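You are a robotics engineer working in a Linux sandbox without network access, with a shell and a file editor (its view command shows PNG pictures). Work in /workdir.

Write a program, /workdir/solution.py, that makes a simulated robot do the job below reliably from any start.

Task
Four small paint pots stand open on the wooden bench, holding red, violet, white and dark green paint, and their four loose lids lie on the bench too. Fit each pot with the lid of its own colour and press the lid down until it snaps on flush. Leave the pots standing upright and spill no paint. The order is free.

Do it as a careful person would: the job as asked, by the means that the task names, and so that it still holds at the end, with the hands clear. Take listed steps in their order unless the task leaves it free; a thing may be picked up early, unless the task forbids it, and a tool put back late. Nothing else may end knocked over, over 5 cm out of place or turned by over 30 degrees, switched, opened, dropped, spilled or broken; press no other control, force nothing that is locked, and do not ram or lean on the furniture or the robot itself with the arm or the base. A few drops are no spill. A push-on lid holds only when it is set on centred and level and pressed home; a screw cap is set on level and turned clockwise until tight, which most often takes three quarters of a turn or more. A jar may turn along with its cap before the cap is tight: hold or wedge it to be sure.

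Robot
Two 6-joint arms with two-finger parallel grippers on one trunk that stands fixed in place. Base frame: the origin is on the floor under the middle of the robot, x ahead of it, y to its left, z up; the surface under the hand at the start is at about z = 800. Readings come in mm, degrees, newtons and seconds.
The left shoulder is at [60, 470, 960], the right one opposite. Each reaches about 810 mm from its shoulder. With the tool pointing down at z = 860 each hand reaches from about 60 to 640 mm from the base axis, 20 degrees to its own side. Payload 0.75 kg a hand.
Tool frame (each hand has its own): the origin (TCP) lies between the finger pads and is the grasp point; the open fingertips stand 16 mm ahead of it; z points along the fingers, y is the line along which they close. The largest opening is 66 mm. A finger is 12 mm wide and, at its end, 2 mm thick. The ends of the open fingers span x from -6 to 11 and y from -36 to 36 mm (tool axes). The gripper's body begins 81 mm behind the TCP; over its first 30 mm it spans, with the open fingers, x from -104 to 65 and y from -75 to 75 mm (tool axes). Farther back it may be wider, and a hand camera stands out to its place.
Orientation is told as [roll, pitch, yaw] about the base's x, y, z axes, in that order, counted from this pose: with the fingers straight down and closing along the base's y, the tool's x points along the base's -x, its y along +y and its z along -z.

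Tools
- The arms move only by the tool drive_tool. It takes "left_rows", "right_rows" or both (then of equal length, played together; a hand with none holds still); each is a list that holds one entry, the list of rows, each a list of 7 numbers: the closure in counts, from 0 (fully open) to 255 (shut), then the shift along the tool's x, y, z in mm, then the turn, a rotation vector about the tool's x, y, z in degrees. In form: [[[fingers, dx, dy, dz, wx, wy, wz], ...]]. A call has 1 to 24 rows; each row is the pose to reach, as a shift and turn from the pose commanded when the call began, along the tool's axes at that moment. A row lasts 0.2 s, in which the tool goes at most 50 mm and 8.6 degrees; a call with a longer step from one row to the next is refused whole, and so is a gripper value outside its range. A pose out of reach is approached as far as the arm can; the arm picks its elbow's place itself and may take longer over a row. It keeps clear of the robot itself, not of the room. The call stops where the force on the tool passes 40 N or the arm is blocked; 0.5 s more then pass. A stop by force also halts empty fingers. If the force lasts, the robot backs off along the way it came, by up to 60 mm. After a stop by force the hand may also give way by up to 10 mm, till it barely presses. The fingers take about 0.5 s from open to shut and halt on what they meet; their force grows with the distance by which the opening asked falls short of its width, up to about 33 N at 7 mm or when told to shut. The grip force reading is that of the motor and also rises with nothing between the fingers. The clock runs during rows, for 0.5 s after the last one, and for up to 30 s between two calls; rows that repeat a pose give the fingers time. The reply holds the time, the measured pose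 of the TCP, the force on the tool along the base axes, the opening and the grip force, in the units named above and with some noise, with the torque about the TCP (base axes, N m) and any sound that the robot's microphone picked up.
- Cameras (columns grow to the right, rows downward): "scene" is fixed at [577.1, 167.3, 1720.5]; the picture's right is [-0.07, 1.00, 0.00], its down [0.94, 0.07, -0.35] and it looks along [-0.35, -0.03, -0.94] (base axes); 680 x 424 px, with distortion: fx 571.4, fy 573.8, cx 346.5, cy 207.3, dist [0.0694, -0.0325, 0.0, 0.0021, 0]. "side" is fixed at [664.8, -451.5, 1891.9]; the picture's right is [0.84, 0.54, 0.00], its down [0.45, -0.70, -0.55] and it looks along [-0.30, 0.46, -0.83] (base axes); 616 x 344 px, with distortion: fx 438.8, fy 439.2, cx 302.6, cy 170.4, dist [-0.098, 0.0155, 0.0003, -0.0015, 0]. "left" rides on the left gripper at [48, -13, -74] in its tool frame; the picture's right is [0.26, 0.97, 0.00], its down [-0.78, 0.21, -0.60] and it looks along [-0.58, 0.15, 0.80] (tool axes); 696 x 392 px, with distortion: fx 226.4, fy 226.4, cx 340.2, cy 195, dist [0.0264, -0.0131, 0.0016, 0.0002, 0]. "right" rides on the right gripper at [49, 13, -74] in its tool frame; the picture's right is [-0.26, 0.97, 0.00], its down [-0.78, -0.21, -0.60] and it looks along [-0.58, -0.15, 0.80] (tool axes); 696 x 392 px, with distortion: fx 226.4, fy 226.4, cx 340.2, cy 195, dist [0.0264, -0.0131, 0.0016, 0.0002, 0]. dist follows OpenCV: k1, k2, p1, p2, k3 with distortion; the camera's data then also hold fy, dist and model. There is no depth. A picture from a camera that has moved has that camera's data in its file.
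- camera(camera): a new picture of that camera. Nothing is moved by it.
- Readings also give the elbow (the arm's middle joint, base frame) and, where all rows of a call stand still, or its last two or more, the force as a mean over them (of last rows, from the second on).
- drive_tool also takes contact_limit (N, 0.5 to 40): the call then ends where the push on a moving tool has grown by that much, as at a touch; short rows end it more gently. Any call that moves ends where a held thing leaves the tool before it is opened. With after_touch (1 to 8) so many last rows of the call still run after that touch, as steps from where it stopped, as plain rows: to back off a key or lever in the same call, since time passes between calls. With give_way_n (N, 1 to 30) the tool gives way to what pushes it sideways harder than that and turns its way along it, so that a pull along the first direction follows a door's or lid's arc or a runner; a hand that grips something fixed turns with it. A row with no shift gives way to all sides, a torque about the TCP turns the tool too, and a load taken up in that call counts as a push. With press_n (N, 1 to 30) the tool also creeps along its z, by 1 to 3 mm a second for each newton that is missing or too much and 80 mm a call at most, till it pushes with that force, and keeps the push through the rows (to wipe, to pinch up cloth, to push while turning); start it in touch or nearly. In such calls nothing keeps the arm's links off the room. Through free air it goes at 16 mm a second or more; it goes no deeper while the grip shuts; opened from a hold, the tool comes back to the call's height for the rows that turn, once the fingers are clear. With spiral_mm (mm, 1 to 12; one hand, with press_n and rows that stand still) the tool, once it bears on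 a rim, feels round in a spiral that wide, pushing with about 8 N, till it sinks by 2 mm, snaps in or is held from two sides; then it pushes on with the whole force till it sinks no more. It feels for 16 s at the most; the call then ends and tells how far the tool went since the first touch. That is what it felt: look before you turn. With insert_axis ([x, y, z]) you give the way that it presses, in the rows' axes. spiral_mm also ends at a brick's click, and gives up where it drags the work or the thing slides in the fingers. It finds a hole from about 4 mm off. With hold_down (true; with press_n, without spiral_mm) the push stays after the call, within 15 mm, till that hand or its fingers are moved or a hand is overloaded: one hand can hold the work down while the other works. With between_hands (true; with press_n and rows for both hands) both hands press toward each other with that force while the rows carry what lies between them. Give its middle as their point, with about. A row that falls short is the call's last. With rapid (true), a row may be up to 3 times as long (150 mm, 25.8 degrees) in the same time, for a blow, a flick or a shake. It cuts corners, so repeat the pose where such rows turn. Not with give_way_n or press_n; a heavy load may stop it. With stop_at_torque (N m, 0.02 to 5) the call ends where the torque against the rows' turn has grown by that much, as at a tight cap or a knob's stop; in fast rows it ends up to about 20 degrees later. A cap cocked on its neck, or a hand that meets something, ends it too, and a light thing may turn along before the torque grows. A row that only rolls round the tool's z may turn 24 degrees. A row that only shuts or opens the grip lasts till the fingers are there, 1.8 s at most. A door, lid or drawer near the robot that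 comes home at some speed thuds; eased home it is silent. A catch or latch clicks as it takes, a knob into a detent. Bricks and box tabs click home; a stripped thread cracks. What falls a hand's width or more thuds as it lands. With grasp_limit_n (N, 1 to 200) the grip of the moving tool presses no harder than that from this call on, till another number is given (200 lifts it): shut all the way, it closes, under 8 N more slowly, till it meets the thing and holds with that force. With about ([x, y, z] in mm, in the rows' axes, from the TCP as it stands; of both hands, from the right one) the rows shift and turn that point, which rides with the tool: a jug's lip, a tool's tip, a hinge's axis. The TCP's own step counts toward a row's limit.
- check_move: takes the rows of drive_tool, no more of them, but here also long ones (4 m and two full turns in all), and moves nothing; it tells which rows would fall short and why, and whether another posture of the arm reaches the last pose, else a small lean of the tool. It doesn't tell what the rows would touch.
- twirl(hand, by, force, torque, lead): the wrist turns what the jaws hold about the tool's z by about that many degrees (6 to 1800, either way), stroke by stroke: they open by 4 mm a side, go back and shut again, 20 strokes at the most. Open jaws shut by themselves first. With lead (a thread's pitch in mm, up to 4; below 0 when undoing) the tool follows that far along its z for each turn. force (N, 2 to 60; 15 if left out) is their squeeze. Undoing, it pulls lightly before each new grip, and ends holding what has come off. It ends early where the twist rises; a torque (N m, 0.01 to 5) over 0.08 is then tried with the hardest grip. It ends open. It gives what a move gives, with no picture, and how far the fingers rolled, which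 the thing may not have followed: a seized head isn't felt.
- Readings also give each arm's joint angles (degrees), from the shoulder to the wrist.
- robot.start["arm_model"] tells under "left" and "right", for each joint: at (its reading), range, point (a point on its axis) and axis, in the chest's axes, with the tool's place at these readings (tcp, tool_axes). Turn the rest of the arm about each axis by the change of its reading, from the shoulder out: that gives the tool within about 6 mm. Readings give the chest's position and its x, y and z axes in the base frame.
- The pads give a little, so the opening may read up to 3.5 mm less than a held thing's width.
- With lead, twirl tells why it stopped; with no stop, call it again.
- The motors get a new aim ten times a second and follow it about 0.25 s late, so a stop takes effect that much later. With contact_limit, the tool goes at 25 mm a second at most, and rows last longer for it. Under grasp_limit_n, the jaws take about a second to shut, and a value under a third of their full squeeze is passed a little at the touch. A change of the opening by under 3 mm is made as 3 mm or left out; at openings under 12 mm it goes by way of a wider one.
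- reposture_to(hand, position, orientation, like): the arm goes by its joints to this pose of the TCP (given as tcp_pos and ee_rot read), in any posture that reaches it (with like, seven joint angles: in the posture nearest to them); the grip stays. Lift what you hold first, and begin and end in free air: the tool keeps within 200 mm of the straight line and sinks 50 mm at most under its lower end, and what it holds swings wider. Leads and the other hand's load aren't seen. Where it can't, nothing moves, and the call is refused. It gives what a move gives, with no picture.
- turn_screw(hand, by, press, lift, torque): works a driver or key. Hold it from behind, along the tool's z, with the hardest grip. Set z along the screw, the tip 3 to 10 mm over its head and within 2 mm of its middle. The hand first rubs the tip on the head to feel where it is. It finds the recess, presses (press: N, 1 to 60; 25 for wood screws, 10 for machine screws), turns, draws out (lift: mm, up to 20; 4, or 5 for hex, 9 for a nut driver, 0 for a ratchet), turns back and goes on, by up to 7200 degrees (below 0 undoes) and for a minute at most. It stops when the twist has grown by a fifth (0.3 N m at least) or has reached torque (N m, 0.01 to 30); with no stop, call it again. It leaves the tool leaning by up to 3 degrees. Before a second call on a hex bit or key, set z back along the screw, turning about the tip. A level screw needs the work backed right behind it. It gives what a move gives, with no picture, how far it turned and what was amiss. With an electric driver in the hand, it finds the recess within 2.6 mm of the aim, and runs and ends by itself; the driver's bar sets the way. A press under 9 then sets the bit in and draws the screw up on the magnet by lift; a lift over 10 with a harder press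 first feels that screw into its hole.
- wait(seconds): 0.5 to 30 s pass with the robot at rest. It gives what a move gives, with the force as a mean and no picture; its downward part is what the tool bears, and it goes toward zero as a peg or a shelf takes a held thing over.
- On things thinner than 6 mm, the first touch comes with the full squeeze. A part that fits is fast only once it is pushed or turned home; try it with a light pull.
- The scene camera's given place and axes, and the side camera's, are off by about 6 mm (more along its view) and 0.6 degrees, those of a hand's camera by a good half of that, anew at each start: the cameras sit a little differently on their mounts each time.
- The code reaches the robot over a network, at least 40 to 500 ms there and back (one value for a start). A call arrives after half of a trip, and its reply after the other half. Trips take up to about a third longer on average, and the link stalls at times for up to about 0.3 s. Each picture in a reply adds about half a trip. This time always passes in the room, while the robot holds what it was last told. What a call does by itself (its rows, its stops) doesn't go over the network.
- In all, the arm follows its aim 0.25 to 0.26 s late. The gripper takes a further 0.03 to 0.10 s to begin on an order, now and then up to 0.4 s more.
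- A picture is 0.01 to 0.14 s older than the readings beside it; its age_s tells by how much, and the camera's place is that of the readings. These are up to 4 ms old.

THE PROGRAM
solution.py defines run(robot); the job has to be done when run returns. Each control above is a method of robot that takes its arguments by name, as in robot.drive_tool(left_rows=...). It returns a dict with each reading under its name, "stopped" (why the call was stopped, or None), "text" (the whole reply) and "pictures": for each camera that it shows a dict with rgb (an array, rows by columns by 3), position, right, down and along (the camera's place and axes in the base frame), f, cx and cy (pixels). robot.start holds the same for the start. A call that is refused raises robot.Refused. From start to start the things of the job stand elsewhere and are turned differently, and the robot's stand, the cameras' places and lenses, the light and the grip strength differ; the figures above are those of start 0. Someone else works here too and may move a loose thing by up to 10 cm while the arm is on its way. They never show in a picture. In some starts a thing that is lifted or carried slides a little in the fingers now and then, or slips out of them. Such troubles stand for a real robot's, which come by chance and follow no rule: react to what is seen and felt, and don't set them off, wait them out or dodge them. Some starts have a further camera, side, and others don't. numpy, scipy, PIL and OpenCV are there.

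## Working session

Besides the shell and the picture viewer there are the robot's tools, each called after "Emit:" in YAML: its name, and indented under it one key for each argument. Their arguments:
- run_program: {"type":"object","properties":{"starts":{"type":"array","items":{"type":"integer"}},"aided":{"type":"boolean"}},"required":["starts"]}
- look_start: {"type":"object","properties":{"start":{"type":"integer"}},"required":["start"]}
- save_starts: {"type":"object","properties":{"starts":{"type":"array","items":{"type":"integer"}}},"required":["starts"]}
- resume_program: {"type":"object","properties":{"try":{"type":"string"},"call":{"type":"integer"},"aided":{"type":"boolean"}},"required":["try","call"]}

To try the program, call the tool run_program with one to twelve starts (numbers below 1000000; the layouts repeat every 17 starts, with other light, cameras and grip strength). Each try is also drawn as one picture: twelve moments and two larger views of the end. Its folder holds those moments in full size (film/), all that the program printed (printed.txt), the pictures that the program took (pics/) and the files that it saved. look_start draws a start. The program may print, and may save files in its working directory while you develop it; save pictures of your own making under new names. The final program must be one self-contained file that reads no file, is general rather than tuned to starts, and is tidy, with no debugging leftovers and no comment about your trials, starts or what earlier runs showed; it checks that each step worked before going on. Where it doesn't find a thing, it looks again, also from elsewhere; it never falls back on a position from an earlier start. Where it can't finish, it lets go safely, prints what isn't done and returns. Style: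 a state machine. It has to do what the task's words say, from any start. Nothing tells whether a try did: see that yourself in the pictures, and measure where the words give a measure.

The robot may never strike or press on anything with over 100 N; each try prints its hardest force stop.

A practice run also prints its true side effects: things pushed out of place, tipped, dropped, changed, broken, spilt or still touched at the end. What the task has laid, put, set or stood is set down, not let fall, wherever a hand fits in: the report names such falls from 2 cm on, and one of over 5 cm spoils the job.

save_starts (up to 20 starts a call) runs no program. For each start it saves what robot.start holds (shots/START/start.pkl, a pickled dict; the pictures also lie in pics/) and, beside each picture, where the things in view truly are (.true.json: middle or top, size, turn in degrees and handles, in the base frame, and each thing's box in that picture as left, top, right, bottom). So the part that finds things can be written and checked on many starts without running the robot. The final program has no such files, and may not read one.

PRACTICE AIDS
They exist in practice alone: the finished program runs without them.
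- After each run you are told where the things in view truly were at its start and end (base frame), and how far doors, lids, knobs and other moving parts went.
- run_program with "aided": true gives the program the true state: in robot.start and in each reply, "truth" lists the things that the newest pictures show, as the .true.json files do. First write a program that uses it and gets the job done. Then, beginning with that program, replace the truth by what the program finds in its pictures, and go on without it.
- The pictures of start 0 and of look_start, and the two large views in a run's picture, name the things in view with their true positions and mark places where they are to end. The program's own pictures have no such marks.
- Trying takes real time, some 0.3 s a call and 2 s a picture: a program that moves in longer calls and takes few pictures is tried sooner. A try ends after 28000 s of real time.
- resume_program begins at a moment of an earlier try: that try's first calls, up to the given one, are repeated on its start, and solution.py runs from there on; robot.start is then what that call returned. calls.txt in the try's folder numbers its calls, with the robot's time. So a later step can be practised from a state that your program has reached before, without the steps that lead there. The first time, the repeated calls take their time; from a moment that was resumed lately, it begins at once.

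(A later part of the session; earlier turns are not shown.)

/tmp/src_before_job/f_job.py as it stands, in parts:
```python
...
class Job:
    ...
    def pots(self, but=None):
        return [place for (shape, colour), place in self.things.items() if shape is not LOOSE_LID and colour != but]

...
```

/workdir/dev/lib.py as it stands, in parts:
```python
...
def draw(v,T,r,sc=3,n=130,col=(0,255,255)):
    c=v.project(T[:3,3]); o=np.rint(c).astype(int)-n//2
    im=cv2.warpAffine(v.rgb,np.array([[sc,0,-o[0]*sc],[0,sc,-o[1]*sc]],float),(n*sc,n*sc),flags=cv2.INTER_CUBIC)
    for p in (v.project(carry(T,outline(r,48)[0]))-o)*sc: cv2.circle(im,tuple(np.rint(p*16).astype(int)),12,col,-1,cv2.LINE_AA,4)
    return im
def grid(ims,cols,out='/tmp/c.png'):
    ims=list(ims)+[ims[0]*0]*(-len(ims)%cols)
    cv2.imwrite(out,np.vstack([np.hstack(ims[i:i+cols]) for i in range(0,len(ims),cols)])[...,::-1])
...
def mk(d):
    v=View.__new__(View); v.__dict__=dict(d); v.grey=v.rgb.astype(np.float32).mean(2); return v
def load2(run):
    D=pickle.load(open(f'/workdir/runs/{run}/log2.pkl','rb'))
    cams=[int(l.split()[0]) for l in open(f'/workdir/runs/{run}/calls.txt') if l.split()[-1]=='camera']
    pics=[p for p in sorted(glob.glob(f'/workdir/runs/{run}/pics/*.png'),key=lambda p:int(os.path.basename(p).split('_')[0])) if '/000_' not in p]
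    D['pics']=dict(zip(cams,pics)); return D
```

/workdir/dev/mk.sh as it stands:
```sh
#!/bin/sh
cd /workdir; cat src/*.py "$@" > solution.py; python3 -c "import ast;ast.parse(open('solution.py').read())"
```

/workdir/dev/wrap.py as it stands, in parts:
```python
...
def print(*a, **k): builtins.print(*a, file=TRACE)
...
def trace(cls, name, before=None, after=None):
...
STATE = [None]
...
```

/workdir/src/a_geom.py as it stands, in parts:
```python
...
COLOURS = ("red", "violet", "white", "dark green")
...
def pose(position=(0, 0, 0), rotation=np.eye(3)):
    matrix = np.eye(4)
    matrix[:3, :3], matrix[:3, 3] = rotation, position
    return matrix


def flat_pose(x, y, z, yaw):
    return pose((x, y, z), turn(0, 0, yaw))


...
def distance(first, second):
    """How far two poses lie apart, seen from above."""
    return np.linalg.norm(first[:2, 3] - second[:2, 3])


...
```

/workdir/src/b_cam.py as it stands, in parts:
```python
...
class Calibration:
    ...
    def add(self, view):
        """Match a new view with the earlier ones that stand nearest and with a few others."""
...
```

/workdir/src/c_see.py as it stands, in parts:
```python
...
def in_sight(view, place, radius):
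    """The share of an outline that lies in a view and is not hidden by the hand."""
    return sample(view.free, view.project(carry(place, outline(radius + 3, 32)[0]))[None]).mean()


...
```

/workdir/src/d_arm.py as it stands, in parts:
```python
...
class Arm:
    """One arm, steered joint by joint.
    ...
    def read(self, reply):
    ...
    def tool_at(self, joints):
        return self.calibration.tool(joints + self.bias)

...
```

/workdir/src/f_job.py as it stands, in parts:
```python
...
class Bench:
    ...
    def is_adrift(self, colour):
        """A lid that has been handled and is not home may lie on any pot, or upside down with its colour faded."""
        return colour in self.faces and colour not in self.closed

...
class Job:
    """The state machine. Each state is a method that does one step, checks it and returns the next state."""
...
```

Emit:
run_program:
  starts: [122,123,124,125,127,128,129,131,132,134,135,136]

```text
start 122: the program ran to its end; ended at 477 s after 268 calls; force stops 0; side effects: none; picture: runs/032_start122/film.png
truly, at the start (base frame, mm): red paint pot middle [479.0, 265.0, 830.0], turned 105.0 degrees; violet paint pot middle [445.0, 55.0, 830.0], turned -50.0 degrees; white paint pot middle [463.0, -187.0, 830.0], turned -8.0 degrees; dark green paint pot middle [369.0, -270.0, 830.0], turned 146.0 degrees; violet pot lid middle [370.0, 170.0, 804.0], turned -90.0 degrees; red pot lid middle [370.0, 50.0, 804.0], turned -90.0 degrees; white pot lid middle [370.0, -190.0, 804.0], turned -90.0 degrees; dark green pot lid middle [370.0, -70.0, 804.0], turned -90.0 degrees; fine brush middle [488.0, 46.0, 803.0], turned 119.0 degrees; agate burnisher middle [518.0, -310.0, 806.0], turned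 90.0 degrees; gessoed panel middle [615.0, 165.0, 809.0], turned -91.0 degrees; gilded panel middle [615.0, 25.0, 809.0], turned -89.0 degrees; varnish brush middle [547.0, -323.0, 806.0], turned 90.0 degrees; finished olive panel middle [615.0, -115.0, 809.0], turned -92.0 degrees; bole brush middle [575.0, -320.0, 805.0], turned 90.0 degrees; bare lime panel middle [615.0, 305.0, 809.0], turned -88.0 degrees
truly, at the end (base frame, mm): red paint pot middle [478.0, 265.0, 830.0], turned 105.0 degrees; violet paint pot middle [444.0, 56.0, 830.0], turned -50.0 degrees; white paint pot middle [462.0, -189.0, 830.0], turned -9.0 degrees; dark green paint pot middle [368.0, -271.0, 830.0], turned 146.0 degrees; dark green pot lid middle [368.0, -271.0, 860.0], turned -124.0 degrees; red pot lid middle [478.0, 265.0, 860.0], turned -164.0 degrees; white pot lid middle [462.0, -189.0, 860.0], turned 83.0 degrees; agate burnisher middle [518.0, -310.0, 806.0], turned 90.0 degrees; varnish brush middle [547.0, -323.0, 806.0], turned 90.0 degrees; sanding block middle [570.0, -490.0, 815.0], turned 0.0 degrees; bole brush middle [575.0, -320.0, 805.0], turned 90.0 degrees; sponge middle [570.0, -570.0, 816.0]; drying rack middle [630.0, 520.0, 850.0], turned -90.0 degrees
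truly, parts that move: light box power button slides from 0 (shut) to 2 (open) mm: -0 at the start, -0 to -0 on the way, -0 at the end
4 flush;

start 123: the program ran to its end; ended at 589 s after 284 calls; force stops 2, the hardest at 40 N; side effects: none; picture: runs/032_start123/film.png
truly, at the start (base frame, mm): red paint pot middle [376.0, 308.0, 830.0], turned 64.0 degrees; violet paint pot middle [481.0, 185.0, 830.0], turned 45.0 degrees; white paint pot middle [443.0, 59.0, 830.0], turned 122.0 degrees; dark green paint pot middle [425.0, -259.0, 830.0], turned 4.0 degrees; white pot lid middle [370.0, -140.0, 804.0], turned -90.0 degrees; dark green pot lid middle [370.0, -20.0, 804.0], turned -90.0 degrees; violet pot lid middle [370.0, 220.0, 804.0], turned -90.0 degrees; fine brush middle [470.0, 240.0, 803.0], turned -147.0 degrees; red pot lid middle [370.0, 100.0, 804.0], turned -90.0 degrees; agate burnisher middle [518.0, -260.0, 806.0], turned 90.0 degrees; gessoed panel middle [615.0, 215.0, 809.0], turned -91.0 degrees; bare lime panel middle [615.0, 355.0, 809.0], turned -88.0 degrees; varnish brush middle [547.0, -273.0, 806.0], turned 90.0 degrees; finished olive panel middle [615.0, -65.0, 809.0], turned -92.0 degrees; gilded panel middle [615.0, 75.0, 809.0], turned -89.0 degrees; bole brush middle [575.0, -270.0, 805.0], turned 90.0 degrees
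truly, at the end (base frame, mm): red paint pot middle [376.0, 308.0, 830.0], turned 63.0 degrees; violet paint pot middle [481.0, 185.0, 830.0], turned 44.0 degrees; white paint pot middle [443.0, 58.0, 830.0], turned 122.0 degrees; dark green paint pot middle [424.0, -260.0, 830.0], turned 4.0 degrees; red pot lid middle [376.0, 308.0, 860.0], turned -116.0 degrees; dark green pot lid middle [424.0, -260.0, 860.0], turned -176.0 degrees; fine brush middle [470.0, 240.0, 803.0], turned -147.0 degrees; violet pot lid middle [481.0, 185.0, 860.0], turned 134.0 degrees; agate burnisher middle [518.0, -260.0, 806.0], turned 90.0 degrees; sanding block middle [570.0, -440.0, 815.0], turned 0.0 degrees; water mister trigger middle [575.0, -654.0, 980.0], turned to -0.0 degrees (shut 0.0, open 20.0); sponge middle [570.0, -520.0, 816.0]; varnish brush middle [547.0, -273.0, 806.0], turned 90.0 degrees; bole brush middle [575.0, -270.0, 805.0], turned 90.0 degrees; bare lime panel middle [615.0, 355.0, 809.0], turned -88.0 degrees
truly, parts that move: water mister trigger turns from 0 (shut) to 20 (open) degrees: -0 at the start, -0 to -0 on the way, -0 at the end; gilding drawer slides from 0 (shut) to 340 (open) mm: 0 at the start, 0 to 0 on the way, 0 at the end; light box power button slides from 0 (shut) to 2 (open) mm: -0 at the start, -0 to -0 on the way, -0 at the end; card drawer slides from 0 (shut) to 340 (open) mm: 0 at the start, 0 to 0 on the way, 0 at the end
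4 flush;

start 124: the program ran to its end; ended at 963 s after 533 calls; force stops 0; side effects: none; picture: runs/032_start124/film.png
truly, at the start (base frame, mm): red paint pot middle [369.0, 249.0, 830.0], turned -29.0 degrees; violet paint pot middle [454.0, 80.0, 830.0], turned 135.0 degrees; white paint pot middle [461.0, -91.0, 830.0], turned 76.0 degrees; dark green paint pot middle [442.0, -185.0, 830.0], turned 171.0 degrees; white pot lid middle [370.0, -190.0, 804.0], turned -90.0 degrees; dark green pot lid middle [370.0, -70.0, 804.0], turned -90.0 degrees; violet pot lid middle [370.0, 170.0, 804.0], turned -90.0 degrees; fine brush middle [390.0, 89.0, 803.0], turned -45.0 degrees; red pot lid middle [370.0, 50.0, 804.0], turned -90.0 degrees; agate burnisher middle [518.0, -310.0, 806.0], turned 90.0 degrees; varnish brush middle [547.0, -323.0, 806.0], turned 90.0 degrees; bole brush middle [575.0, -320.0, 805.0], turned 90.0 degrees; finished olive panel middle [615.0, -115.0, 809.0], turned -92.0 degrees; flat gesso brush middle [625.0, -320.0, 808.0], turned 90.0 degrees; gessoed panel middle [615.0, 165.0, 809.0], turned -91.0 degrees; gilded panel middle [615.0, 25.0, 809.0], turned -89.0 degrees
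truly, at the end (base frame, mm): red paint pot middle [369.0, 249.0, 830.0], turned -28.0 degrees; violet paint pot middle [454.0, 82.0, 830.0], turned 134.0 degrees; white paint pot middle [461.0, -91.0, 830.0], turned 76.0 degrees; dark green paint pot middle [442.0, -185.0, 830.0], turned 171.0 degrees; red pot lid middle [369.0, 249.0, 860.0], turned -119.0 degrees; agate burnisher middle [518.0, -310.0, 806.0], turned 90.0 degrees; varnish brush middle [547.0, -323.0, 806.0], turned 90.0 degrees; sanding block middle [570.0, -490.0, 815.0], turned 0.0 degrees; dark green pot lid middle [453.0, -138.0, 823.0], turned -147.0 degrees; bole brush middle [575.0, -320.0, 805.0], turned 90.0 degrees; sponge middle [570.0, -570.0, 816.0]; white pot lid middle [461.0, -91.0, 860.0], turned -14.0 degrees; drying rack middle [630.0, 520.0, 850.0], turned -90.0 degrees; violet pot lid middle [454.0, 82.0, 860.0], turned 45.0 degrees; fine brush middle [390.0, 89.0, 803.0], turned -45.0 degrees; water mister trigger middle [575.0, -704.0, 980.0], turned to -0.0 degrees (shut 0.0, open 20.0)
truly, parts that move: water mister trigger turns from 0 (shut) to 20 (open) degrees: -0 at the start, -0 to -0 on the way, -0 at the end; light box power button slides from 0 (shut) to 2 (open) mm: -0 at the start, -0 to -0 on the way, -0 at the end
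3 flush; bring: the lid has slipped out of the fingers; Not done: the dark green pot is not closed.

start 125: the program ran to its end; ended at 886 s after 452 calls; force stops 0; side effects: none; picture: runs/032_start125/film.png
truly, at the start (base frame, mm): red paint pot middle [466.0, 250.0, 830.0], turned -172.0 degrees; violet paint pot middle [467.0, 94.0, 830.0], turned -2.0 degrees; white paint pot middle [482.0, -12.0, 830.0], turned 148.0 degrees; dark green paint pot middle [453.0, -145.0, 830.0], turned -123.0 degrees; dark green pot lid middle [370.0, -70.0, 804.0], turned -90.0 degrees; white pot lid middle [370.0, -190.0, 804.0], turned -90.0 degrees; red pot lid middle [370.0, 50.0, 804.0], turned -90.0 degrees; violet pot lid middle [370.0, 170.0, 804.0], turned -90.0 degrees; fine brush middle [518.0, 136.0, 817.0], turned 173.0 degrees; finished olive panel middle [615.0, -115.0, 809.0], turned -92.0 degrees; agate burnisher middle [518.0, -310.0, 806.0], turned 90.0 degrees; gilded panel middle [615.0, 25.0, 809.0], turned -89.0 degrees; varnish brush middle [547.0, -323.0, 806.0], turned 90.0 degrees; gessoed panel middle [615.0, 165.0, 809.0], turned -91.0 degrees; bole brush middle [575.0, -320.0, 805.0], turned 90.0 degrees; bare lime panel middle [615.0, 305.0, 809.0], turned -88.0 degrees
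truly, at the end (base frame, mm): red paint pot middle [465.0, 251.0, 830.0], turned -171.0 degrees; violet paint pot middle [466.0, 95.0, 830.0], turned -2.0 degrees; white paint pot middle [477.0, -19.0, 830.0], turned 143.0 degrees; dark green paint pot middle [452.0, -145.0, 830.0], turned -123.0 degrees; red pot lid middle [465.0, 251.0, 860.0], turned 8.0 degrees; agate burnisher middle [518.0, -310.0, 806.0], turned 90.0 degrees; dark green pot lid middle [452.0, -145.0, 860.0], turned -33.0 degrees; varnish brush middle [547.0, -323.0, 806.0], turned 90.0 degrees; sanding block middle [570.0, -490.0, 815.0], turned 0.0 degrees; bole brush middle [575.0, -320.0, 805.0], turned 90.0 degrees; sponge middle [570.0, -570.0, 816.0]; violet pot lid middle [466.0, 95.0, 860.0], turned -3.0 degrees; drying rack middle [630.0, 520.0, 850.0], turned -90.0 degrees; water mister trigger middle [575.0, -704.0, 980.0], turned to -0.0 degrees (shut 0.0, open 20.0)
truly, parts that move: light box power button slides from 0 (shut) to 2 (open) mm: -0 at the start, -0 to -0 on the way, -0 at the end; water mister trigger turns from 0 (shut) to 20 (open) degrees: -0 at the start, -0 to -0 on the way, -0 at the end
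4 flush; bring: the lid has slipped out of the fingers

start 127: the program ran to its end; ended at 656 s after 322 calls; force stops 0; side effects: none; picture: runs/032_start127/film.png
truly, at the start (base frame, mm): red paint pot middle [418.0, 313.0, 830.0], turned 10.0 degrees; violet paint pot middle [445.0, 109.0, 830.0], turned -170.0 degrees; white paint pot middle [445.0, -135.0, 830.0], turned 80.0 degrees; dark green paint pot middle [436.0, -213.0, 830.0], turned -117.0 degrees; white pot lid middle [370.0, -140.0, 804.0], turned -90.0 degrees; violet pot lid middle [370.0, 220.0, 804.0], turned -90.0 degrees; dark green pot lid middle [370.0, -20.0, 804.0], turned -90.0 degrees; red pot lid middle [370.0, 100.0, 804.0], turned -90.0 degrees; fine brush middle [410.0, 61.0, 803.0], turned 4.0 degrees; agate burnisher middle [518.0, -260.0, 806.0], turned 90.0 degrees; varnish brush middle [547.0, -273.0, 806.0], turned 90.0 degrees; gessoed panel middle [615.0, 215.0, 809.0], turned -91.0 degrees; bole brush middle [575.0, -270.0, 805.0], turned 90.0 degrees; finished olive panel middle [615.0, -65.0, 809.0], turned -92.0 degrees; gilded panel middle [615.0, 75.0, 809.0], turned -89.0 degrees; bare lime panel middle [615.0, 355.0, 809.0], turned -88.0 degrees
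truly, at the end (base frame, mm): red paint pot middle [418.0, 315.0, 830.0], turned 10.0 degrees; violet paint pot middle [444.0, 109.0, 830.0], turned -170.0 degrees; white paint pot middle [444.0, -135.0, 830.0], turned 80.0 degrees; dark green paint pot middle [435.0, -214.0, 830.0], turned -117.0 degrees; red pot lid middle [418.0, 315.0, 860.0], turned -170.0 degrees; dark green pot lid middle [435.0, -214.0, 860.0], turned -117.0 degrees; white pot lid middle [444.0, -135.0, 860.0], turned -9.0 degrees; agate burnisher middle [518.0, -260.0, 806.0], turned 90.0 degrees; sanding block middle [570.0, -440.0, 815.0], turned 0.0 degrees; water mister trigger middle [575.0, -654.0, 980.0], turned to -0.0 degrees (shut 0.0, open 20.0); sponge middle [570.0, -520.0, 816.0]; violet pot lid middle [444.0, 109.0, 860.0], turned 10.0 degrees; varnish brush middle [547.0, -273.0, 806.0], turned 90.0 degrees; bole brush middle [575.0, -270.0, 805.0], turned 90.0 degrees; bare lime panel middle [615.0, 355.0, 809.0], turned -88.0 degrees; drying rack middle [630.0, 570.0, 850.0], turned -90.0 degrees
truly, parts that move: water mister trigger turns from 0 (shut) to 20 (open) degrees: -0 at the start, -0 to -0 on the way, -0 at the end; light box power button slides from 0 (shut) to 2 (open) mm: -0 at the start, -0 to -0 on the way, -0 at the end
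4 flush;

start 128: the program ran to its end; ended at 491 s after 269 calls; force stops 0; side effects: none; picture: runs/032_start128/film.png
truly, at the start (base frame, mm): red paint pot middle [476.0, 273.0, 830.0], turned -91.0 degrees; violet paint pot middle [454.0, 7.0, 830.0], turned 25.0 degrees; white paint pot middle [471.0, -159.0, 830.0], turned 17.0 degrees; dark green paint pot middle [391.0, -272.0, 830.0], turned -1.0 degrees; white pot lid middle [370.0, -190.0, 804.0], turned -90.0 degrees; red pot lid middle [369.0, 50.0, 804.0], turned -90.0 degrees; dark green pot lid middle [370.0, -70.0, 804.0], turned -90.0 degrees; violet pot lid middle [370.0, 170.0, 804.0], turned -90.0 degrees; agate burnisher middle [518.0, -310.0, 806.0], turned 90.0 degrees; fine brush middle [481.0, 67.0, 803.0], turned -156.0 degrees; varnish brush middle [547.0, -323.0, 806.0], turned 90.0 degrees; bole brush middle [575.0, -320.0, 805.0], turned 90.0 degrees; finished olive panel middle [615.0, -115.0, 809.0], turned -92.0 degrees; flat gesso brush middle [625.0, -320.0, 808.0], turned 90.0 degrees; gessoed panel middle [615.0, 165.0, 809.0], turned -91.0 degrees; gilded panel middle [615.0, 25.0, 809.0], turned -89.0 degrees
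truly, at the end (base frame, mm): red paint pot middle [476.0, 273.0, 830.0], turned -91.0 degrees; violet paint pot middle [453.0, 9.0, 830.0], turned 25.0 degrees; white paint pot middle [470.0, -160.0, 830.0], turned 17.0 degrees; dark green paint pot middle [390.0, -272.0, 830.0], turned -1.0 degrees; dark green pot lid middle [390.0, -272.0, 860.0], turned -92.0 degrees; red pot lid middle [476.0, 273.0, 860.0], turned -91.0 degrees; agate burnisher middle [518.0, -310.0, 806.0], turned 90.0 degrees; white pot lid middle [470.0, -160.0, 860.0], turned 17.0 degrees; varnish brush middle [547.0, -323.0, 806.0], turned 90.0 degrees; sanding block middle [570.0, -490.0, 815.0], turned 0.0 degrees; bole brush middle [575.0, -320.0, 805.0], turned 90.0 degrees; sponge middle [570.0, -570.0, 816.0]; drying rack middle [630.0, 520.0, 850.0], turned -90.0 degrees; water mister trigger middle [575.0, -704.0, 980.0], turned to -0.0 degrees (shut 0.0, open 20.0)
truly, parts that move: water mister trigger turns from 0 (shut) to 20 (open) degrees: -0 at the start, -0 to -0 on the way, -0 at the end; light box power button slides from 0 (shut) to 2 (open) mm: -0 at the start, -0 to -0 on the way, -0 at the end
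4 flush;

start 129: the program ran to its end; ended at 612 s after 273 calls; force stops 0; side effects: none; picture: runs/032_start129/film.png
truly, at the start (base frame, mm): red paint pot middle [463.0, 345.0, 830.0], turned 118.0 degrees; violet paint pot middle [528.0, 196.0, 830.0], turned 63.0 degrees; white paint pot middle [502.0, 24.0, 830.0], turned -28.0 degrees; dark green paint pot middle [533.0, -106.0, 830.0], turned 122.0 degrees; violet pot lid middle [420.0, 220.0, 804.0], turned -90.0 degrees; dark green pot lid middle [420.0, -20.0, 804.0], turned -90.0 degrees; white pot lid middle [420.0, -140.0, 804.0], turned -90.0 degrees; red pot lid middle [420.0, 100.0, 804.0], turned -90.0 degrees; fine brush middle [514.0, 251.0, 803.0], turned -122.0 degrees; gessoed panel middle [665.0, 215.0, 809.0], turned -91.0 degrees; bare lime panel middle [665.0, 355.0, 809.0], turned -88.0 degrees
truly, at the end (base frame, mm): red paint pot middle [462.0, 345.0, 830.0], turned 118.0 degrees; violet paint pot middle [528.0, 196.0, 830.0], turned 63.0 degrees; white paint pot middle [499.0, 21.0, 830.0], turned -29.0 degrees; dark green paint pot middle [533.0, -106.0, 830.0], turned 122.0 degrees; red pot lid middle [462.0, 345.0, 860.0], turned -62.0 degrees; fine brush middle [514.0, 251.0, 803.0], turned -122.0 degrees; violet pot lid middle [528.0, 196.0, 860.0], turned -118.0 degrees; agate burnisher middle [568.0, -260.0, 806.0], turned 90.0 degrees; sanding block middle [620.0, -440.0, 815.0], turned 0.0 degrees
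truly, parts that move: gilding drawer slides from 0 (shut) to 340 (open) mm: 0 at the start, 0 to 0 on the way, 0 at the end; brush drawer slides from 0 (shut) to 340 (open) mm: 0 at the start, 0 to 0 on the way, 0 at the end; light box power button slides from 0 (shut) to 2 (open) mm: -0 at the start, -0 to -0 on the way, -0 at the end; card drawer slides from 0 (shut) to 340 (open) mm: 0 at the start, 0 to 0 on the way, 0 at the end; water mister trigger turns from 0 (shut) to 20 (open) degrees: -0 at the start, -0 to -0 on the way, -0 at the end
4 flush;

start 131: the program ran to its end; ended at 604 s after 337 calls; force stops 1, the hardest at 40 N; side effects: none; picture: runs/032_start131/film.png
truly, at the start (base frame, mm): red paint pot middle [466.0, 175.0, 830.0], turned -156.0 degrees; violet paint pot middle [471.0, 70.0, 830.0], turned -69.0 degrees; white paint pot middle [460.0, -10.0, 830.0], turned 19.0 degrees; dark green paint pot middle [396.0, -256.0, 830.0], turned -98.0 degrees; white pot lid middle [370.0, -140.0, 804.0], turned -90.0 degrees; agate burnisher middle [518.0, -260.0, 806.0], turned 90.0 degrees; red pot lid middle [370.0, 100.0, 804.0], turned -90.0 degrees; violet pot lid middle [370.0, 220.0, 804.0], turned -90.0 degrees; dark green pot lid middle [370.0, -20.0, 804.0], turned -90.0 degrees; varnish brush middle [547.0, -273.0, 806.0], turned 90.0 degrees; bole brush middle [575.0, -270.0, 805.0], turned 90.0 degrees; flat gesso brush middle [625.0, -270.0, 808.0], turned 90.0 degrees; finished olive panel middle [615.0, -65.0, 809.0], turned -92.0 degrees; fine brush middle [514.0, 39.0, 803.0], turned 99.0 degrees; sanding block middle [570.0, -440.0, 815.0], turned 0.0 degrees; gesso lid middle [725.0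, -190.0, 858.0], turned -90.0 degrees
truly, at the end (base frame, mm): red paint pot middle [466.0, 175.0, 830.0], turned -156.0 degrees; violet paint pot middle [470.0, 72.0, 830.0], turned -69.0 degrees; white paint pot middle [460.0, -10.0, 830.0], turned 19.0 degrees; dark green paint pot middle [395.0, -257.0, 830.0], turned -98.0 degrees; dark green pot lid middle [395.0, -257.0, 860.0], turned -8.0 degrees; red pot lid middle [466.0, 175.0, 860.0], turned -155.0 degrees; sanding block middle [570.0, -440.0, 815.0], turned 0.0 degrees; agate burnisher middle [518.0, -260.0, 806.0], turned 90.0 degrees; water mister trigger middle [575.0, -654.0, 980.0], turned to -0.0 degrees (shut 0.0, open 20.0); sponge middle [570.0, -520.0, 816.0]; varnish brush middle [547.0, -273.0, 806.0], turned 90.0 degrees; bole brush middle [575.0, -270.0, 805.0], turned 90.0 degrees; bare lime panel middle [615.0, 355.0, 809.0], turned -88.0 degrees; teaspoon middle [565.0, -585.0, 807.0], turned 0.0 degrees
truly, parts that move: light box power button slides from 0 (shut) to 2 (open) mm: -0 at the start, -0 to -0 on the way, -0 at the end; water mister trigger turns from 0 (shut) to 20 (open) degrees: -0 at the start, -0 to -0 on the way, -0 at the end
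4 flush;

start 132: the program ran to its end; ended at 580 s after 306 calls; force stops 1, the hardest at 40 N; side effects: none; picture: runs/032_start132/film.png
truly, at the start (base frame, mm): red paint pot middle [514.0, 351.0, 830.0], turned 171.0 degrees; violet paint pot middle [524.0, 225.0, 830.0], turned 127.0 degrees; white paint pot middle [509.0, 83.0, 830.0], turned -92.0 degrees; dark green paint pot middle [472.0, -192.0, 830.0], turned 168.0 degrees; white pot lid middle [420.0, -90.0, 804.0], turned -90.0 degrees; dark green pot lid middle [420.0, 30.0, 804.0], turned -90.0 degrees; red pot lid middle [420.0, 150.0, 804.0], turned -90.0 degrees; agate burnisher middle [568.0, -210.0, 806.0], turned 90.0 degrees; violet pot lid middle [420.0, 270.0, 804.0], turned -90.0 degrees; fine brush middle [466.0, 246.0, 803.0], turned -65.0 degrees; varnish brush middle [597.0, -223.0, 806.0], turned 90.0 degrees; bole brush middle [625.0, -220.0, 805.0], turned 90.0 degrees; finished olive panel middle [665.0, -15.0, 809.0], turned -92.0 degrees; card drawer middle [519.0, -198.0, 670.0], slid to 0.0 (shut 0.0, open 340.0); flat gesso brush middle [675.0, -220.0, 808.0], turned 90.0 degrees; gilded panel middle [665.0, 125.0, 809.0], turned -89.0 degrees
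truly, at the end (base frame, mm): red paint pot middle [513.0, 351.0, 830.0], turned 171.0 degrees; violet paint pot middle [524.0, 225.0, 830.0], turned 127.0 degrees; white paint pot middle [506.0, 84.0, 830.0], turned -91.0 degrees; dark green paint pot middle [472.0, -192.0, 830.0], turned 168.0 degrees; red pot lid middle [513.0, 351.0, 860.0], turned -99.0 degrees; dark green pot lid middle [472.0, -192.0, 860.0], turned -102.0 degrees; fine brush middle [466.0, 246.0, 803.0], turned -65.0 degrees; violet pot lid middle [524.0, 225.0, 860.0], turned -143.0 degrees; water mister trigger middle [625.0, -604.0, 980.0], turned to -0.0 degrees (shut 0.0, open 20.0); sanding block middle [620.0, -390.0, 815.0], turned 0.0 degrees; sponge middle [620.0, -470.0, 816.0]
truly, parts that move: card drawer slides from 0 (shut) to 340 (open) mm: 0 at the start, 0 to 0 on the way, 0 at the end; water mister trigger turns from 0 (shut) to 20 (open) degrees: -0 at the start, -0 to -0 on the way, -0 at the end; gilding drawer slides from 0 (shut) to 340 (open) mm: 0 at the start, 0 to 0 on the way, 0 at the end; light box power button slides from 0 (shut) to 2 (open) mm: -0 at the start, -0 to -0 on the way, -0 at the end
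4 flush;

start 134: the simulator could not run this start; take another

start 135: the program ran to its end; ended at 553 s after 258 calls; force stops 0; side effects: none; picture: runs/032_start135/film.png
truly, at the start (base frame, mm): red paint pot middle [474.0, 305.0, 830.0], turned 163.0 degrees; violet paint pot middle [477.0, 167.0, 830.0], turned -82.0 degrees; white paint pot middle [440.0, 84.0, 830.0], turned -178.0 degrees; dark green paint pot middle [445.0, -122.0, 830.0], turned -65.0 degrees; white pot lid middle [370.0, -90.0, 804.0], turned -90.0 degrees; dark green pot lid middle [370.0, 30.0, 804.0], turned -90.0 degrees; violet pot lid middle [370.0, 270.0, 804.0], turned -90.0 degrees; red pot lid middle [370.0, 150.0, 804.0], turned -90.0 degrees; fine brush middle [520.0, 130.0, 803.0], turned 93.0 degrees; agate burnisher middle [518.0, -210.0, 806.0], turned 90.0 degrees; finished olive panel middle [615.0, -15.0, 809.0], turned -92.0 degrees; varnish brush middle [547.0, -223.0, 806.0], turned 90.0 degrees; bole brush middle [575.0, -220.0, 805.0], turned 90.0 degrees; gessoed panel middle [615.0, 265.0, 809.0], turned -91.0 degrees; gilded panel middle [615.0, 125.0, 809.0], turned -89.0 degrees; flat gesso brush middle [625.0, -220.0, 808.0], turned 90.0 degrees
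truly, at the end (base frame, mm): red paint pot middle [472.0, 305.0, 830.0], turned 164.0 degrees; violet paint pot middle [475.0, 169.0, 830.0], turned -82.0 degrees; white paint pot middle [440.0, 86.0, 830.0], turned -178.0 degrees; dark green paint pot middle [445.0, -123.0, 830.0], turned -65.0 degrees; red pot lid middle [472.0, 305.0, 860.0], turned -106.0 degrees; water mister trigger middle [575.0, -604.0, 980.0], turned to -0.0 degrees (shut 0.0, open 20.0); violet pot lid middle [475.0, 169.0, 860.0], turned -83.0 degrees; sanding block middle [570.0, -390.0, 815.0], turned 0.0 degrees; sponge middle [570.0, -470.0, 816.0]; dark green pot lid middle [445.0, -123.0, 860.0], turned -156.0 degrees; agate burnisher middle [518.0, -210.0, 806.0], turned 90.0 degrees; white pot lid middle [440.0, 86.0, 860.0], turned -88.0 degrees; water mister middle [575.0, -635.0, 912.0], turned -90.0 degrees; teaspoon middle [565.0, -535.0, 807.0], turned 0.0 degrees; varnish brush middle [547.0, -223.0, 806.0], turned 90.0 degrees; stirring stick middle [515.0, -660.0, 802.0], turned -90.0 degrees
truly, parts that move: water mister trigger turns from 0 (shut) to 20 (open) degrees: -0 at the start, -0 to -0 on the way, -0 at the end; light box power button slides from 0 (shut) to 2 (open) mm: -0 at the start, -0 to -0 on the way, -0 at the end
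4 flush;

start 136: the program ran to its end; ended at 628 s after 320 calls; force stops 1, the hardest at 40 N; side effects: none; picture: runs/032_start136/film.png
truly, at the start (base frame, mm): red paint pot middle [411.0, 381.0, 830.0], turned -137.0 degrees; violet paint pot middle [467.0, 197.0, 830.0], turned 81.0 degrees; white paint pot middle [472.0, 10.0, 830.0], turned 154.0 degrees; dark green paint pot middle [460.0, -117.0, 830.0], turned -94.0 degrees; white pot lid middle [370.0, -90.0, 804.0], turned -90.0 degrees; dark green pot lid middle [370.0, 30.0, 804.0], turned -90.0 degrees; red pot lid middle [370.0, 150.0, 804.0], turned -90.0 degrees; violet pot lid middle [370.0, 270.0, 804.0], turned -90.0 degrees; fine brush middle [436.0, 242.0, 803.0], turned -105.0 degrees; bare lime panel middle [615.0, 405.0, 809.0], turned -88.0 degrees; agate burnisher middle [518.0, -210.0, 806.0], turned 90.0 degrees; finished olive panel middle [615.0, -15.0, 809.0], turned -92.0 degrees; gessoed panel middle [615.0, 265.0, 809.0], turned -91.0 degrees; varnish brush middle [547.0, -223.0, 806.0], turned 90.0 degrees; bole brush middle [575.0, -220.0, 805.0], turned 90.0 degrees; gilded panel middle [615.0, 125.0, 809.0], turned -89.0 degrees
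truly, at the end (base frame, mm): red paint pot middle [411.0, 382.0, 830.0], turned -137.0 degrees; violet paint pot middle [469.0, 200.0, 830.0], turned 84.0 degrees; white paint pot middle [470.0, 12.0, 830.0], turned 154.0 degrees; dark green paint pot middle [460.0, -118.0, 830.0], turned -94.0 degrees; red pot lid middle [411.0, 382.0, 860.0], turned -47.0 degrees; fine brush middle [436.0, 242.0, 803.0], turned -105.0 degrees; violet pot lid middle [469.0, 200.0, 860.0], turned -93.0 degrees; water mister trigger middle [575.0, -604.0, 980.0], turned to -0.0 degrees (shut 0.0, open 20.0); sanding block middle [570.0, -390.0, 815.0], turned 0.0 degrees; sponge middle [570.0, -470.0, 816.0]; dark green pot lid middle [460.0, -118.0, 860.0], turned -94.0 degrees; agate burnisher middle [518.0, -210.0, 806.0], turned 90.0 degrees; water mister middle [575.0, -635.0, 912.0], turned -90.0 degrees; teaspoon middle [565.0, -535.0, 807.0], turned 0.0 degrees; varnish brush middle [547.0, -223.0, 806.0], turned 90.0 degrees; stirring stick middle [515.0, -660.0, 802.0], turned -90.0 degrees
truly, parts that move: card drawer slides from 0 (shut) to 340 (open) mm: 0 at the start, 0 to 0 on the way, 0 at the end; gilding drawer slides from 0 (shut) to 340 (open) mm: 0 at the start, 0 to 0 on the way, 0 at the end; brush drawer slides from 0 (shut) to 340 (open) mm: 0 at the start, 0 to 0 on the way, 0 at the end; light box power button slides from 0 (shut) to 2 (open) mm: -0 at the start, -0 to -0 on the way, -0 at the end; water mister trigger turns from 0 (shut) to 20 (open) degrees: -0 at the start, -0 to -0 on the way, -0 at the end
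4 flush; set_on: the lid has slipped out of the fingers
```

```bash
cd /workdir; grep -n -B12 -A12 "slipped" runs/032_start124/trace.txt | cut -c1-220 | head -50; grep -c "\] search" runs/032_start124/trace.txt; grep "seen" runs/032_start124/trace.txt | tail -4 | cut -c1-330; cd dev; python - <<'E'
from lib import *
D=load2('032_start124'); L=[e for e in D['log'] if e['kind']=='look']
ims=[]
T=flat_pose(453,-138,823,0)
S=[e for e in L if e['state']=='search']
S.sort(key=lambda e:np.linalg.norm(e['view']['pose'][:3,3]-T[:3,3]))
seen=[]
for e in S:
    v=mk(e['view'])
    if in_sight(v,T,27)>0.9 and all(np.linalg.norm(v.pose[:3,3]-p)>20 for p in seen) and len(ims)<8:
        seen.append(v.pose[:3,3]); ims.append(draw(v,T,1,sc=2,n=150))
grid(ims,4)
E
```

```text
37-[116] choose white right (8, 0.6, '') 
38-[116] find_pot dark green right (0, 1.1, '') 
39-    measure [ 446.85 -186.62  859.58] gap [-0.15  0.38 -0.02 -0.   -0.   -1.26]
40-[125] find_lid dark green right (0, 1.1, '') 
41-[131] grasp dark green right (0, 1.1, '') c0.6 q[51. 41. 76.  1. 66. 54.]
42-    look 135  w66.0 [] 
43-    measure [375.59 -71.22 807.1 ] gap [ 0.59 -0.22  0.1  -0.01 -0.03 -0.42]
44-      share 0.93
45-    bear 0 F[-6.2 -7.1  1.6] moved [-0.05 -0.09  4.02] dq [-0.07 -0.51  0.12  0.2   0.2  -0.28]
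46-    look 140 lid-goal [ 0.49  0.05  0.1   0.39 -0.56 -0.29] grip [-0.9 -0.2  0.3  0.5 -0.5 -0.1] w52.5 [0.56, 0.56] 
47-[141] bring dark green right (0, 1.1, '') 
48-      STOP 142 stopped in row 12 (right hand): the held thing left the tool; the commanded pose is now the measured one
49:bring: the lid has slipped out of the fingers
50-[142] recover dark green right (0, 1.1, '') 
51-[143] choose dark green right (0, 1.1, '') 
52-[143] search dark green right (0, 1.1, '') 
53-     seen pot3/vio[461, 78]0.86 pot3/red[376, 248]0.81 lid10/whi[467, -93]0.60 lid3/vio[377, 168]0.86 lid3/red[376, 48]0.67 lid10/whi[467, -92]0.86 pot3/dar[447, -187]0.87 pot3/vio[460, 78]0.68 lid3/red[377, 49]0.45
54-     pots {'red': [376, 248], 'vio': [461, 78], 'whi': [467, -92], 'dar': [447, -187]} lids {'red': [376, 48, 807], 'vio': [377, 168, 807]}
55-[174] choose dark green left (0, 1.1, '') 
56-[174] search dark green left (0, 1.1, '') 
57-     seen pot3/vio[460, 78]0.85 pot3/red[376, 248]0.66 lid3/vio[376, 168]0.84 lid10/whi[468, -92]0.50 lid3/red[376, 48]0.69 lid10/whi[467, -92]0.88 pot3/dar[447, -187]0.75 pot3/vio[371, 108]0.49 pot3/vio[460, 78]0.45 
58-     pots {'red': [376, 248], 'vio': [460, 78], 'whi': [467, -92], 'dar': [447, -187]} lids {'red': [376, 48, 807], 'vio': [376, 168, 807]}
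59-[217] choose dark green right (0, 1.1, '') 
60-[217] search dark green right (0, 1.1, '') 
61-     seen pot3/vio[460, 78]0.84 pot3/red[376, 248]0.81 lid3/vio[376, 168]0.88 lid10/whi[467, -93]0.49 lid3/red[376, 48]0.66 lid10/whi[466, -93]0.83 pot3/dar[447, -188]0.87 pot3/vio[460, 77]0.49
8
     seen lid10/vio[460, 79]0.86 lid10/red[376, 247]0.71 lid10/whi[468, -92]0.49 lid10/whi[467, -93]0.87 pot3/dar[447, -187]0.73 lid10/vio[461, 79]0.47
     seen lid10/vio[460, 79]0.85 lid10/red[376, 247]0.80 lid10/whi[467, -93]0.49 lid10/whi[466, -92]0.83 pot3/dar[447, -187]0.87 lid10/vio[460, 79]0.50
     seen lid10/vio[461, 80]0.87 lid10/red[376, 247]0.80 lid10/whi[468, -92]0.59 lid10/whi[466, -92]0.87 pot3/dar[447, -187]0.86 lid10/vio[460, 79]0.64
     seen lid10/vio[460, 79]0.86 lid10/red[376, 247]0.72 lid10/whi[468, -91]0.48 lid10/whi[467, -92]0.88 pot3/dar[447, -187]0.74 lid10/vio[460, 79]0.47
```

View /tmp/c.png

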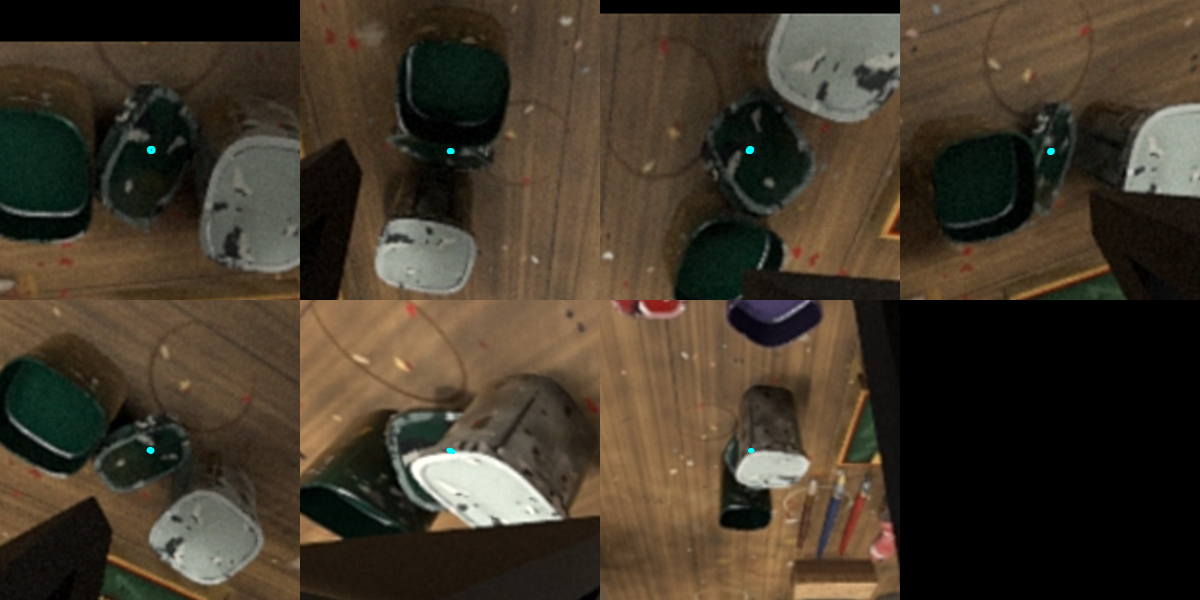

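```bash
cd /workdir; grep -n -A8 "slipped" runs/032_start125/trace.txt | cut -c1-200; sed -n '/slipped/,$p' runs/032_start125/trace.txt | grep -v "^    *\(look\|bear\|recog\|share\|seen\|pots\|reach\)" | cut -c1-150 | head -70
```

```text
18:bring: the lid has slipped out of the fingers
19-[89] recover dark green right (0, 0.3, '') 
20-[90] choose dark green right (0, 0.3, '') 
21-[90] search dark green right (0, 0.3, '') 
22-     seen pot3/vio[471, 90]0.86 pot3/red[472, 246]0.75 lid3/vio[374, 166]0.86 pot3/whi[487, -14]0.62 lid3/red[374, 46]0.66 pot3/dar[457, -149]0.89 pot3/whi[487, -15]0.82 pot3/vio[473, 90]0.66 lid3/
23-     pots {'red': [472, 246], 'vio': [471, 90], 'whi': [487, -15], 'dar': [457, -149]} lids {'red': [374, 46, 807], 'vio': [374, 166, 807], 'whi': [373, -192, 807], 'dar': [467, -64, 807]}
24-[121] choose dark green left (0, 0.3, '') 
25-[122] find_pot dark green right (0, 4.2, '') 
26-    measure [ 456.85 -148.18  859.97] gap [ 0.85  0.82  0.37 -0.    0.   -3.9 ]
bring: the lid has slipped out of the fingers
[89] recover dark green right (0, 0.3, '') 
[90] choose dark green right (0, 0.3, '') 
[90] search dark green right (0, 0.3, '') 
[121] choose dark green left (0, 0.3, '') 
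[122] find_pot dark green right (0, 4.2, '') 
    measure [ 456.85 -148.18  859.97] gap [ 0.85  0.82  0.37 -0.    0.   -3.9 ]
[131] find_lid dark green right (0, 4.2, '') 
[137] grasp dark green right (0, 4.2, '') c3.5 q[ 44.  56.  47.   2.  78. -26.]
    measure [467.47 -64.15 806.5 ] gap [ 0.47  0.85 -0.5   0.07  0.04 -0.79]
      UNDERSIDE
[147] turn_over dark green right (0, 4.2, '') 
[167] put_down dark green left (0, 4.2, '') 
     bare (array([310., -25.]), np.float64(1.2)) right 8
[173] choose dark green left (0, 4.2, '') 
[174] find_pot dark green right (8, 0.4, '') 
    measure [ 457.28 -148.12  860.  ] gap [ 0.28 -0.12  0.4  -0.    0.   -3.67]
[183] find_lid dark green right (8, 0.4, '') 
[189] grasp dark green right (8, 0.4, '') c0.0 q[61. 37. 83. -0. 53. 15.]
    measure [313.8  -22.58 807.58] gap [-0.2  -0.58  0.58  0.01 -0.01 -0.28]
[200] bring dark green right (8, 0.4, '') 
    measure [ 457.24 -148.14  860.  ] gap [-0.04 -0.02  0.   -0.    0.    0.06]
[203] set_on dark green right (8, 0.4, '') c0.0 q[ 38.  31.  80.   5.  61. -23.]
    line_up 2 calls [ 0.2   0.54  0.    0.39 -0.11  0.02] gap 7.0
[211] press dark green right (8, 0.4, '') 
       heard: snap
[219] release dark green right (8, 0.4, '') 
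[221] check dark green right (8, 0.4, '') 
The dark green lid sits flush on its pot.
[223] choose dark green right (8, 0.4, '') 
[223] find_pot white right (24, 2.3, '') 
    measure [487.65 -15.4  860.49] gap [-0.35 -0.4   0.89  0.   -0.   -2.37]
[232] find_lid white right (24, 2.3, '') 
[238] grasp white right (24, 2.3, '') c1.1 q[ 50.  19. 118. -35.  32.  77.]
    measure [ 373.76 -191.56  807.37] gap [-0.24  0.44  0.37 -0.02  0.14 -0.98]
[249] bring white right (24, 2.3, '') 
    measure [487.56 -15.45 860.57] gap [-0.09 -0.05  0.08 -0.    0.   -0.13]
[252] set_on white right (24, 2.3, '') c0.0 q[ 45.  44.  61.   8.  53. -18.]
    line_up 10 calls [-0.08 -0.49  0.    0.01 -0.14 -0.14] gap 8.5
[268] bring white right (24, 2.3, '') 
    measure [486.04 -17.27 860.59] gap [-1.62 -1.87  0.11 -0.    0.   -1.81]
[272] set_on white right (24, 2.3, '') c1.2 q[ 46.  50.  47.   5.  68. -15.]
    line_up 12 calls [-0.12 -0.48  0.   -0.33  0.33 -0.11] gap 5.3
[290] put_down white right (24, 2.3, '') 
     bare (array([385., -50.]), np.float64(3.7)) right 24
[296] choose white right (24, 2.3, '') 
[296] find_pot white right (30, 1.7, '') 
    measure [484.7  -19.76 860.49] gap [-0.3  -0.76  0.89  0.   -0.    1.82]
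[305] find_lid white right (30, 1.7, '') 
[311] grasp white right (30, 1.7, '') c0.1 q[ 54.  30. 101. -11.  20.  17.]
    measure [385.07 -48.12 807.58] gap [ 0.07 -0.12  0.58  0.04  0.08 -0.27]
[322] bring white right (30, 1.7, '') 
    measure [484.59 -19.69 860.69] gap [-0.11  0.06  0.2  -0.    0.    0.16]
[325] set_on white right (30, 1.7, '') c0.1 q[ 45.  39.  72.   9.  40. -17.]
    line_up 3 calls [-0.34 -0.35  0.    0.1   0.02  0.18] gap 6.5
[333] press white right (30, 1.7, '') 
       heard: snap
[338] release white right (30, 1.7, '') 
[340] check white right (30, 1.7, '') 
The white lid sits flush on its pot.
[342] choose white right (30, 1.7, '') 
[343] find_pot violet left (8, 0.7, '') 
    measure [470.66  90.8  858.97] gap [ 0.66  0.8  -0.63 -0.    0.   -2.13]
[352] find_lid violet left (8, 0.7, '') 
[358] grasp violet left (8, 0.7, '') c0.3 q[ 41.  25. 105.   8.  46. -54.]
    measure [374.31 166.35 806.42] gap [ 0.31  0.35 -0.58  0.06  0.13 -0.31]
[368] bring violet left (8, 0.7, '') 
    measure [471.76  90.63 858.92] gap [ 1.11 -0.18 -0.06 -0.    0.    0.07]
[371] set_on violet left (8, 0.7, '') c0.0 q[ 41.  42.  61.   5.  72. -51.]
    line_up 9 calls [ 0.16  0.22  0.    1.09 -2.85 -0.38] gap 10.3
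```

```bash
cd /workdir; sed -n '/^\[238\]/,/^\[296\]/p' runs/032_start125/trace.txt | cut -c1-190
```

```text
[238] grasp white right (24, 2.3, '') c1.1 q[ 50.  19. 118. -35.  32.  77.]
    look 242  w65.7 [] 
    measure [ 373.76 -191.56  807.37] gap [-0.24  0.44  0.37 -0.02  0.14 -0.98]
      share 0.95
    bear 0 F[-3.7 -0.4  8.4] moved [1.   1.47 5.81] dq [ 0.04 -0.79 -0.06  0.17  0.21  0.06]
    bear 0 F[-7.1 -6.6 10.6] moved [1.34 2.14 9.81] dq [ 0.07 -1.4   0.01  0.28  0.31 -0.26]
    look 248 lid-goal [ 1.23  2.94 -0.2   0.42 -0.36 -0.56] grip [-0.7 -0.8 -2.   0.5 -0.5  0.1] w52.8 [0.4, 0.75] 
[249] bring white right (24, 2.3, '') 
    look 252 lid-goal [ 4.16  7.33 25.26  0.26  0.35  0.04] grip [-0.7 -0.9 -2.2  0.9 -0.6  0.1] w52.8 [0.6, 0.6] 
    measure [487.56 -15.45 860.57] gap [-0.09 -0.05  0.08 -0.    0.   -0.13]
[252] set_on white right (24, 2.3, '') c0.0 q[ 45.  44.  61.   8.  53. -18.]
    look 265 lid-goal [ 0.8   0.39 12.07  0.56 -0.69 -0.14] grip [-0.8 -0.9 -2.1  0.7 -0.6  0.2] w52.8 [0.59, 0.59] 
    line_up 10 calls [-0.08 -0.49  0.    0.01 -0.14 -0.14] gap 8.5
    bear 0 F[5.1 6.6 1.4] moved [0.49 0.56 4.18] dq [-0.   -0.26 -0.27  0.01  0.27  0.01]
    look 268 lid-goal [ 0.49  0.21  0.89  5.92 -3.69  0.04] grip [ 0.5 -1.1 -3.2  0.8 -7.9  0.3] w52.8 [0.53, 0.58] 
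[268] bring white right (24, 2.3, '') 
    look 272 lid-goal [ 2.45  7.55 30.55 -1.32  0.7   0.02] grip [-1.1 -0.8 -1.9  0.6 -6.5  0.3] w52.8 [0.55, 0.55] 
    measure [486.04 -17.27 860.59] gap [-1.62 -1.87  0.11 -0.    0.   -1.81]
[272] set_on white right (24, 2.3, '') c1.2 q[ 46.  50.  47.   5.  68. -15.]
    look 281 lid-goal [ 0.85  1.87  9.25  0.41 -0.15 -0.17] grip [-1.2 -0.8 -1.8  0.6 -6.3  0.2] w52.8 [0.63, 0.63] 
    line_up 12 calls [-0.12 -0.48  0.   -0.33  0.33 -0.11] gap 5.3
    bear 0 F[-1.9 -2.7 -1. ] moved [ 0.8  -0.17  3.96] dq [ 0.01 -0.38  0.02 -0.27  0.02  0.09]
    look 290 lid-goal [ 0.37 -0.89  1.44  5.01 -2.97  0.32] grip [ -0.5  -1.   -2.4   1.2 -12.8   0.7] w52.8 [0.56, 0.56] 
[290] put_down white right (24, 2.3, '') 
     bare (array([385., -50.]), np.float64(3.7)) right 24
    bear 0 F[-0.4 -0.2 -0.7] moved [0.5  1.47 2.53] dq [ 0.02 -0.25 -0.02  0.1  -0.22 -0.1 ]
[296] choose white right (24, 2.3, '') 
```

```bash
cd /workdir; cat > dev/droptest.py <<'E'


# ======== development: let each lid go once on its way
DRNG = np.random.default_rng(int(time.time() * 1000) % 2 ** 31)
DROPPED = set()
_send = Arm.send
def drop_send(a, aims):
    j = JOB[0]
    if STATE[0] == 'bring' and a.grip is not None and j.colour not in DROPPED:
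        lids = [a.tool_at(q) @ a.grip for q in aims]
        near = [k for k, l in enumerate(lids) if 28 < min(distance(l, p) for p in j.bench.pots.values()) < 60 and l[2, 3] > 875]
        if near:
            DROPPED.add(j.colour); k = int(DRNG.choice(near))
            _send(a, aims[:k + 1])
            rows = [[0, 0, 0, 0, 0, 0, 0]] * 3 + [[255, 0, 0, 0, 0, 0, 0]] * 5
            print('   DROP', j.colour, (a.tool @ a.grip)[:3, 3])
            a.read(a.robot.drive_tool(**{a.hand + '_rows': [rows]}))
    return _send(a, aims)
Arm.send = drop_send
def after_search(j, r, m):
    for c in COLOURS:
        if j.bench.is_adrift(c): t = TRUTH.get(c + ' pot lid', {}); print('   FELL', c, t.get('centre'), 'tilt', t.get('tilt'), 'found', c in j.bench.lids)
trace(Job, 'search', after=after_search)
Job.SEARCHES = 2
E
sh dev/mk.sh dev/wrap.py dev/droptest.py
```

```text
(no output)
```

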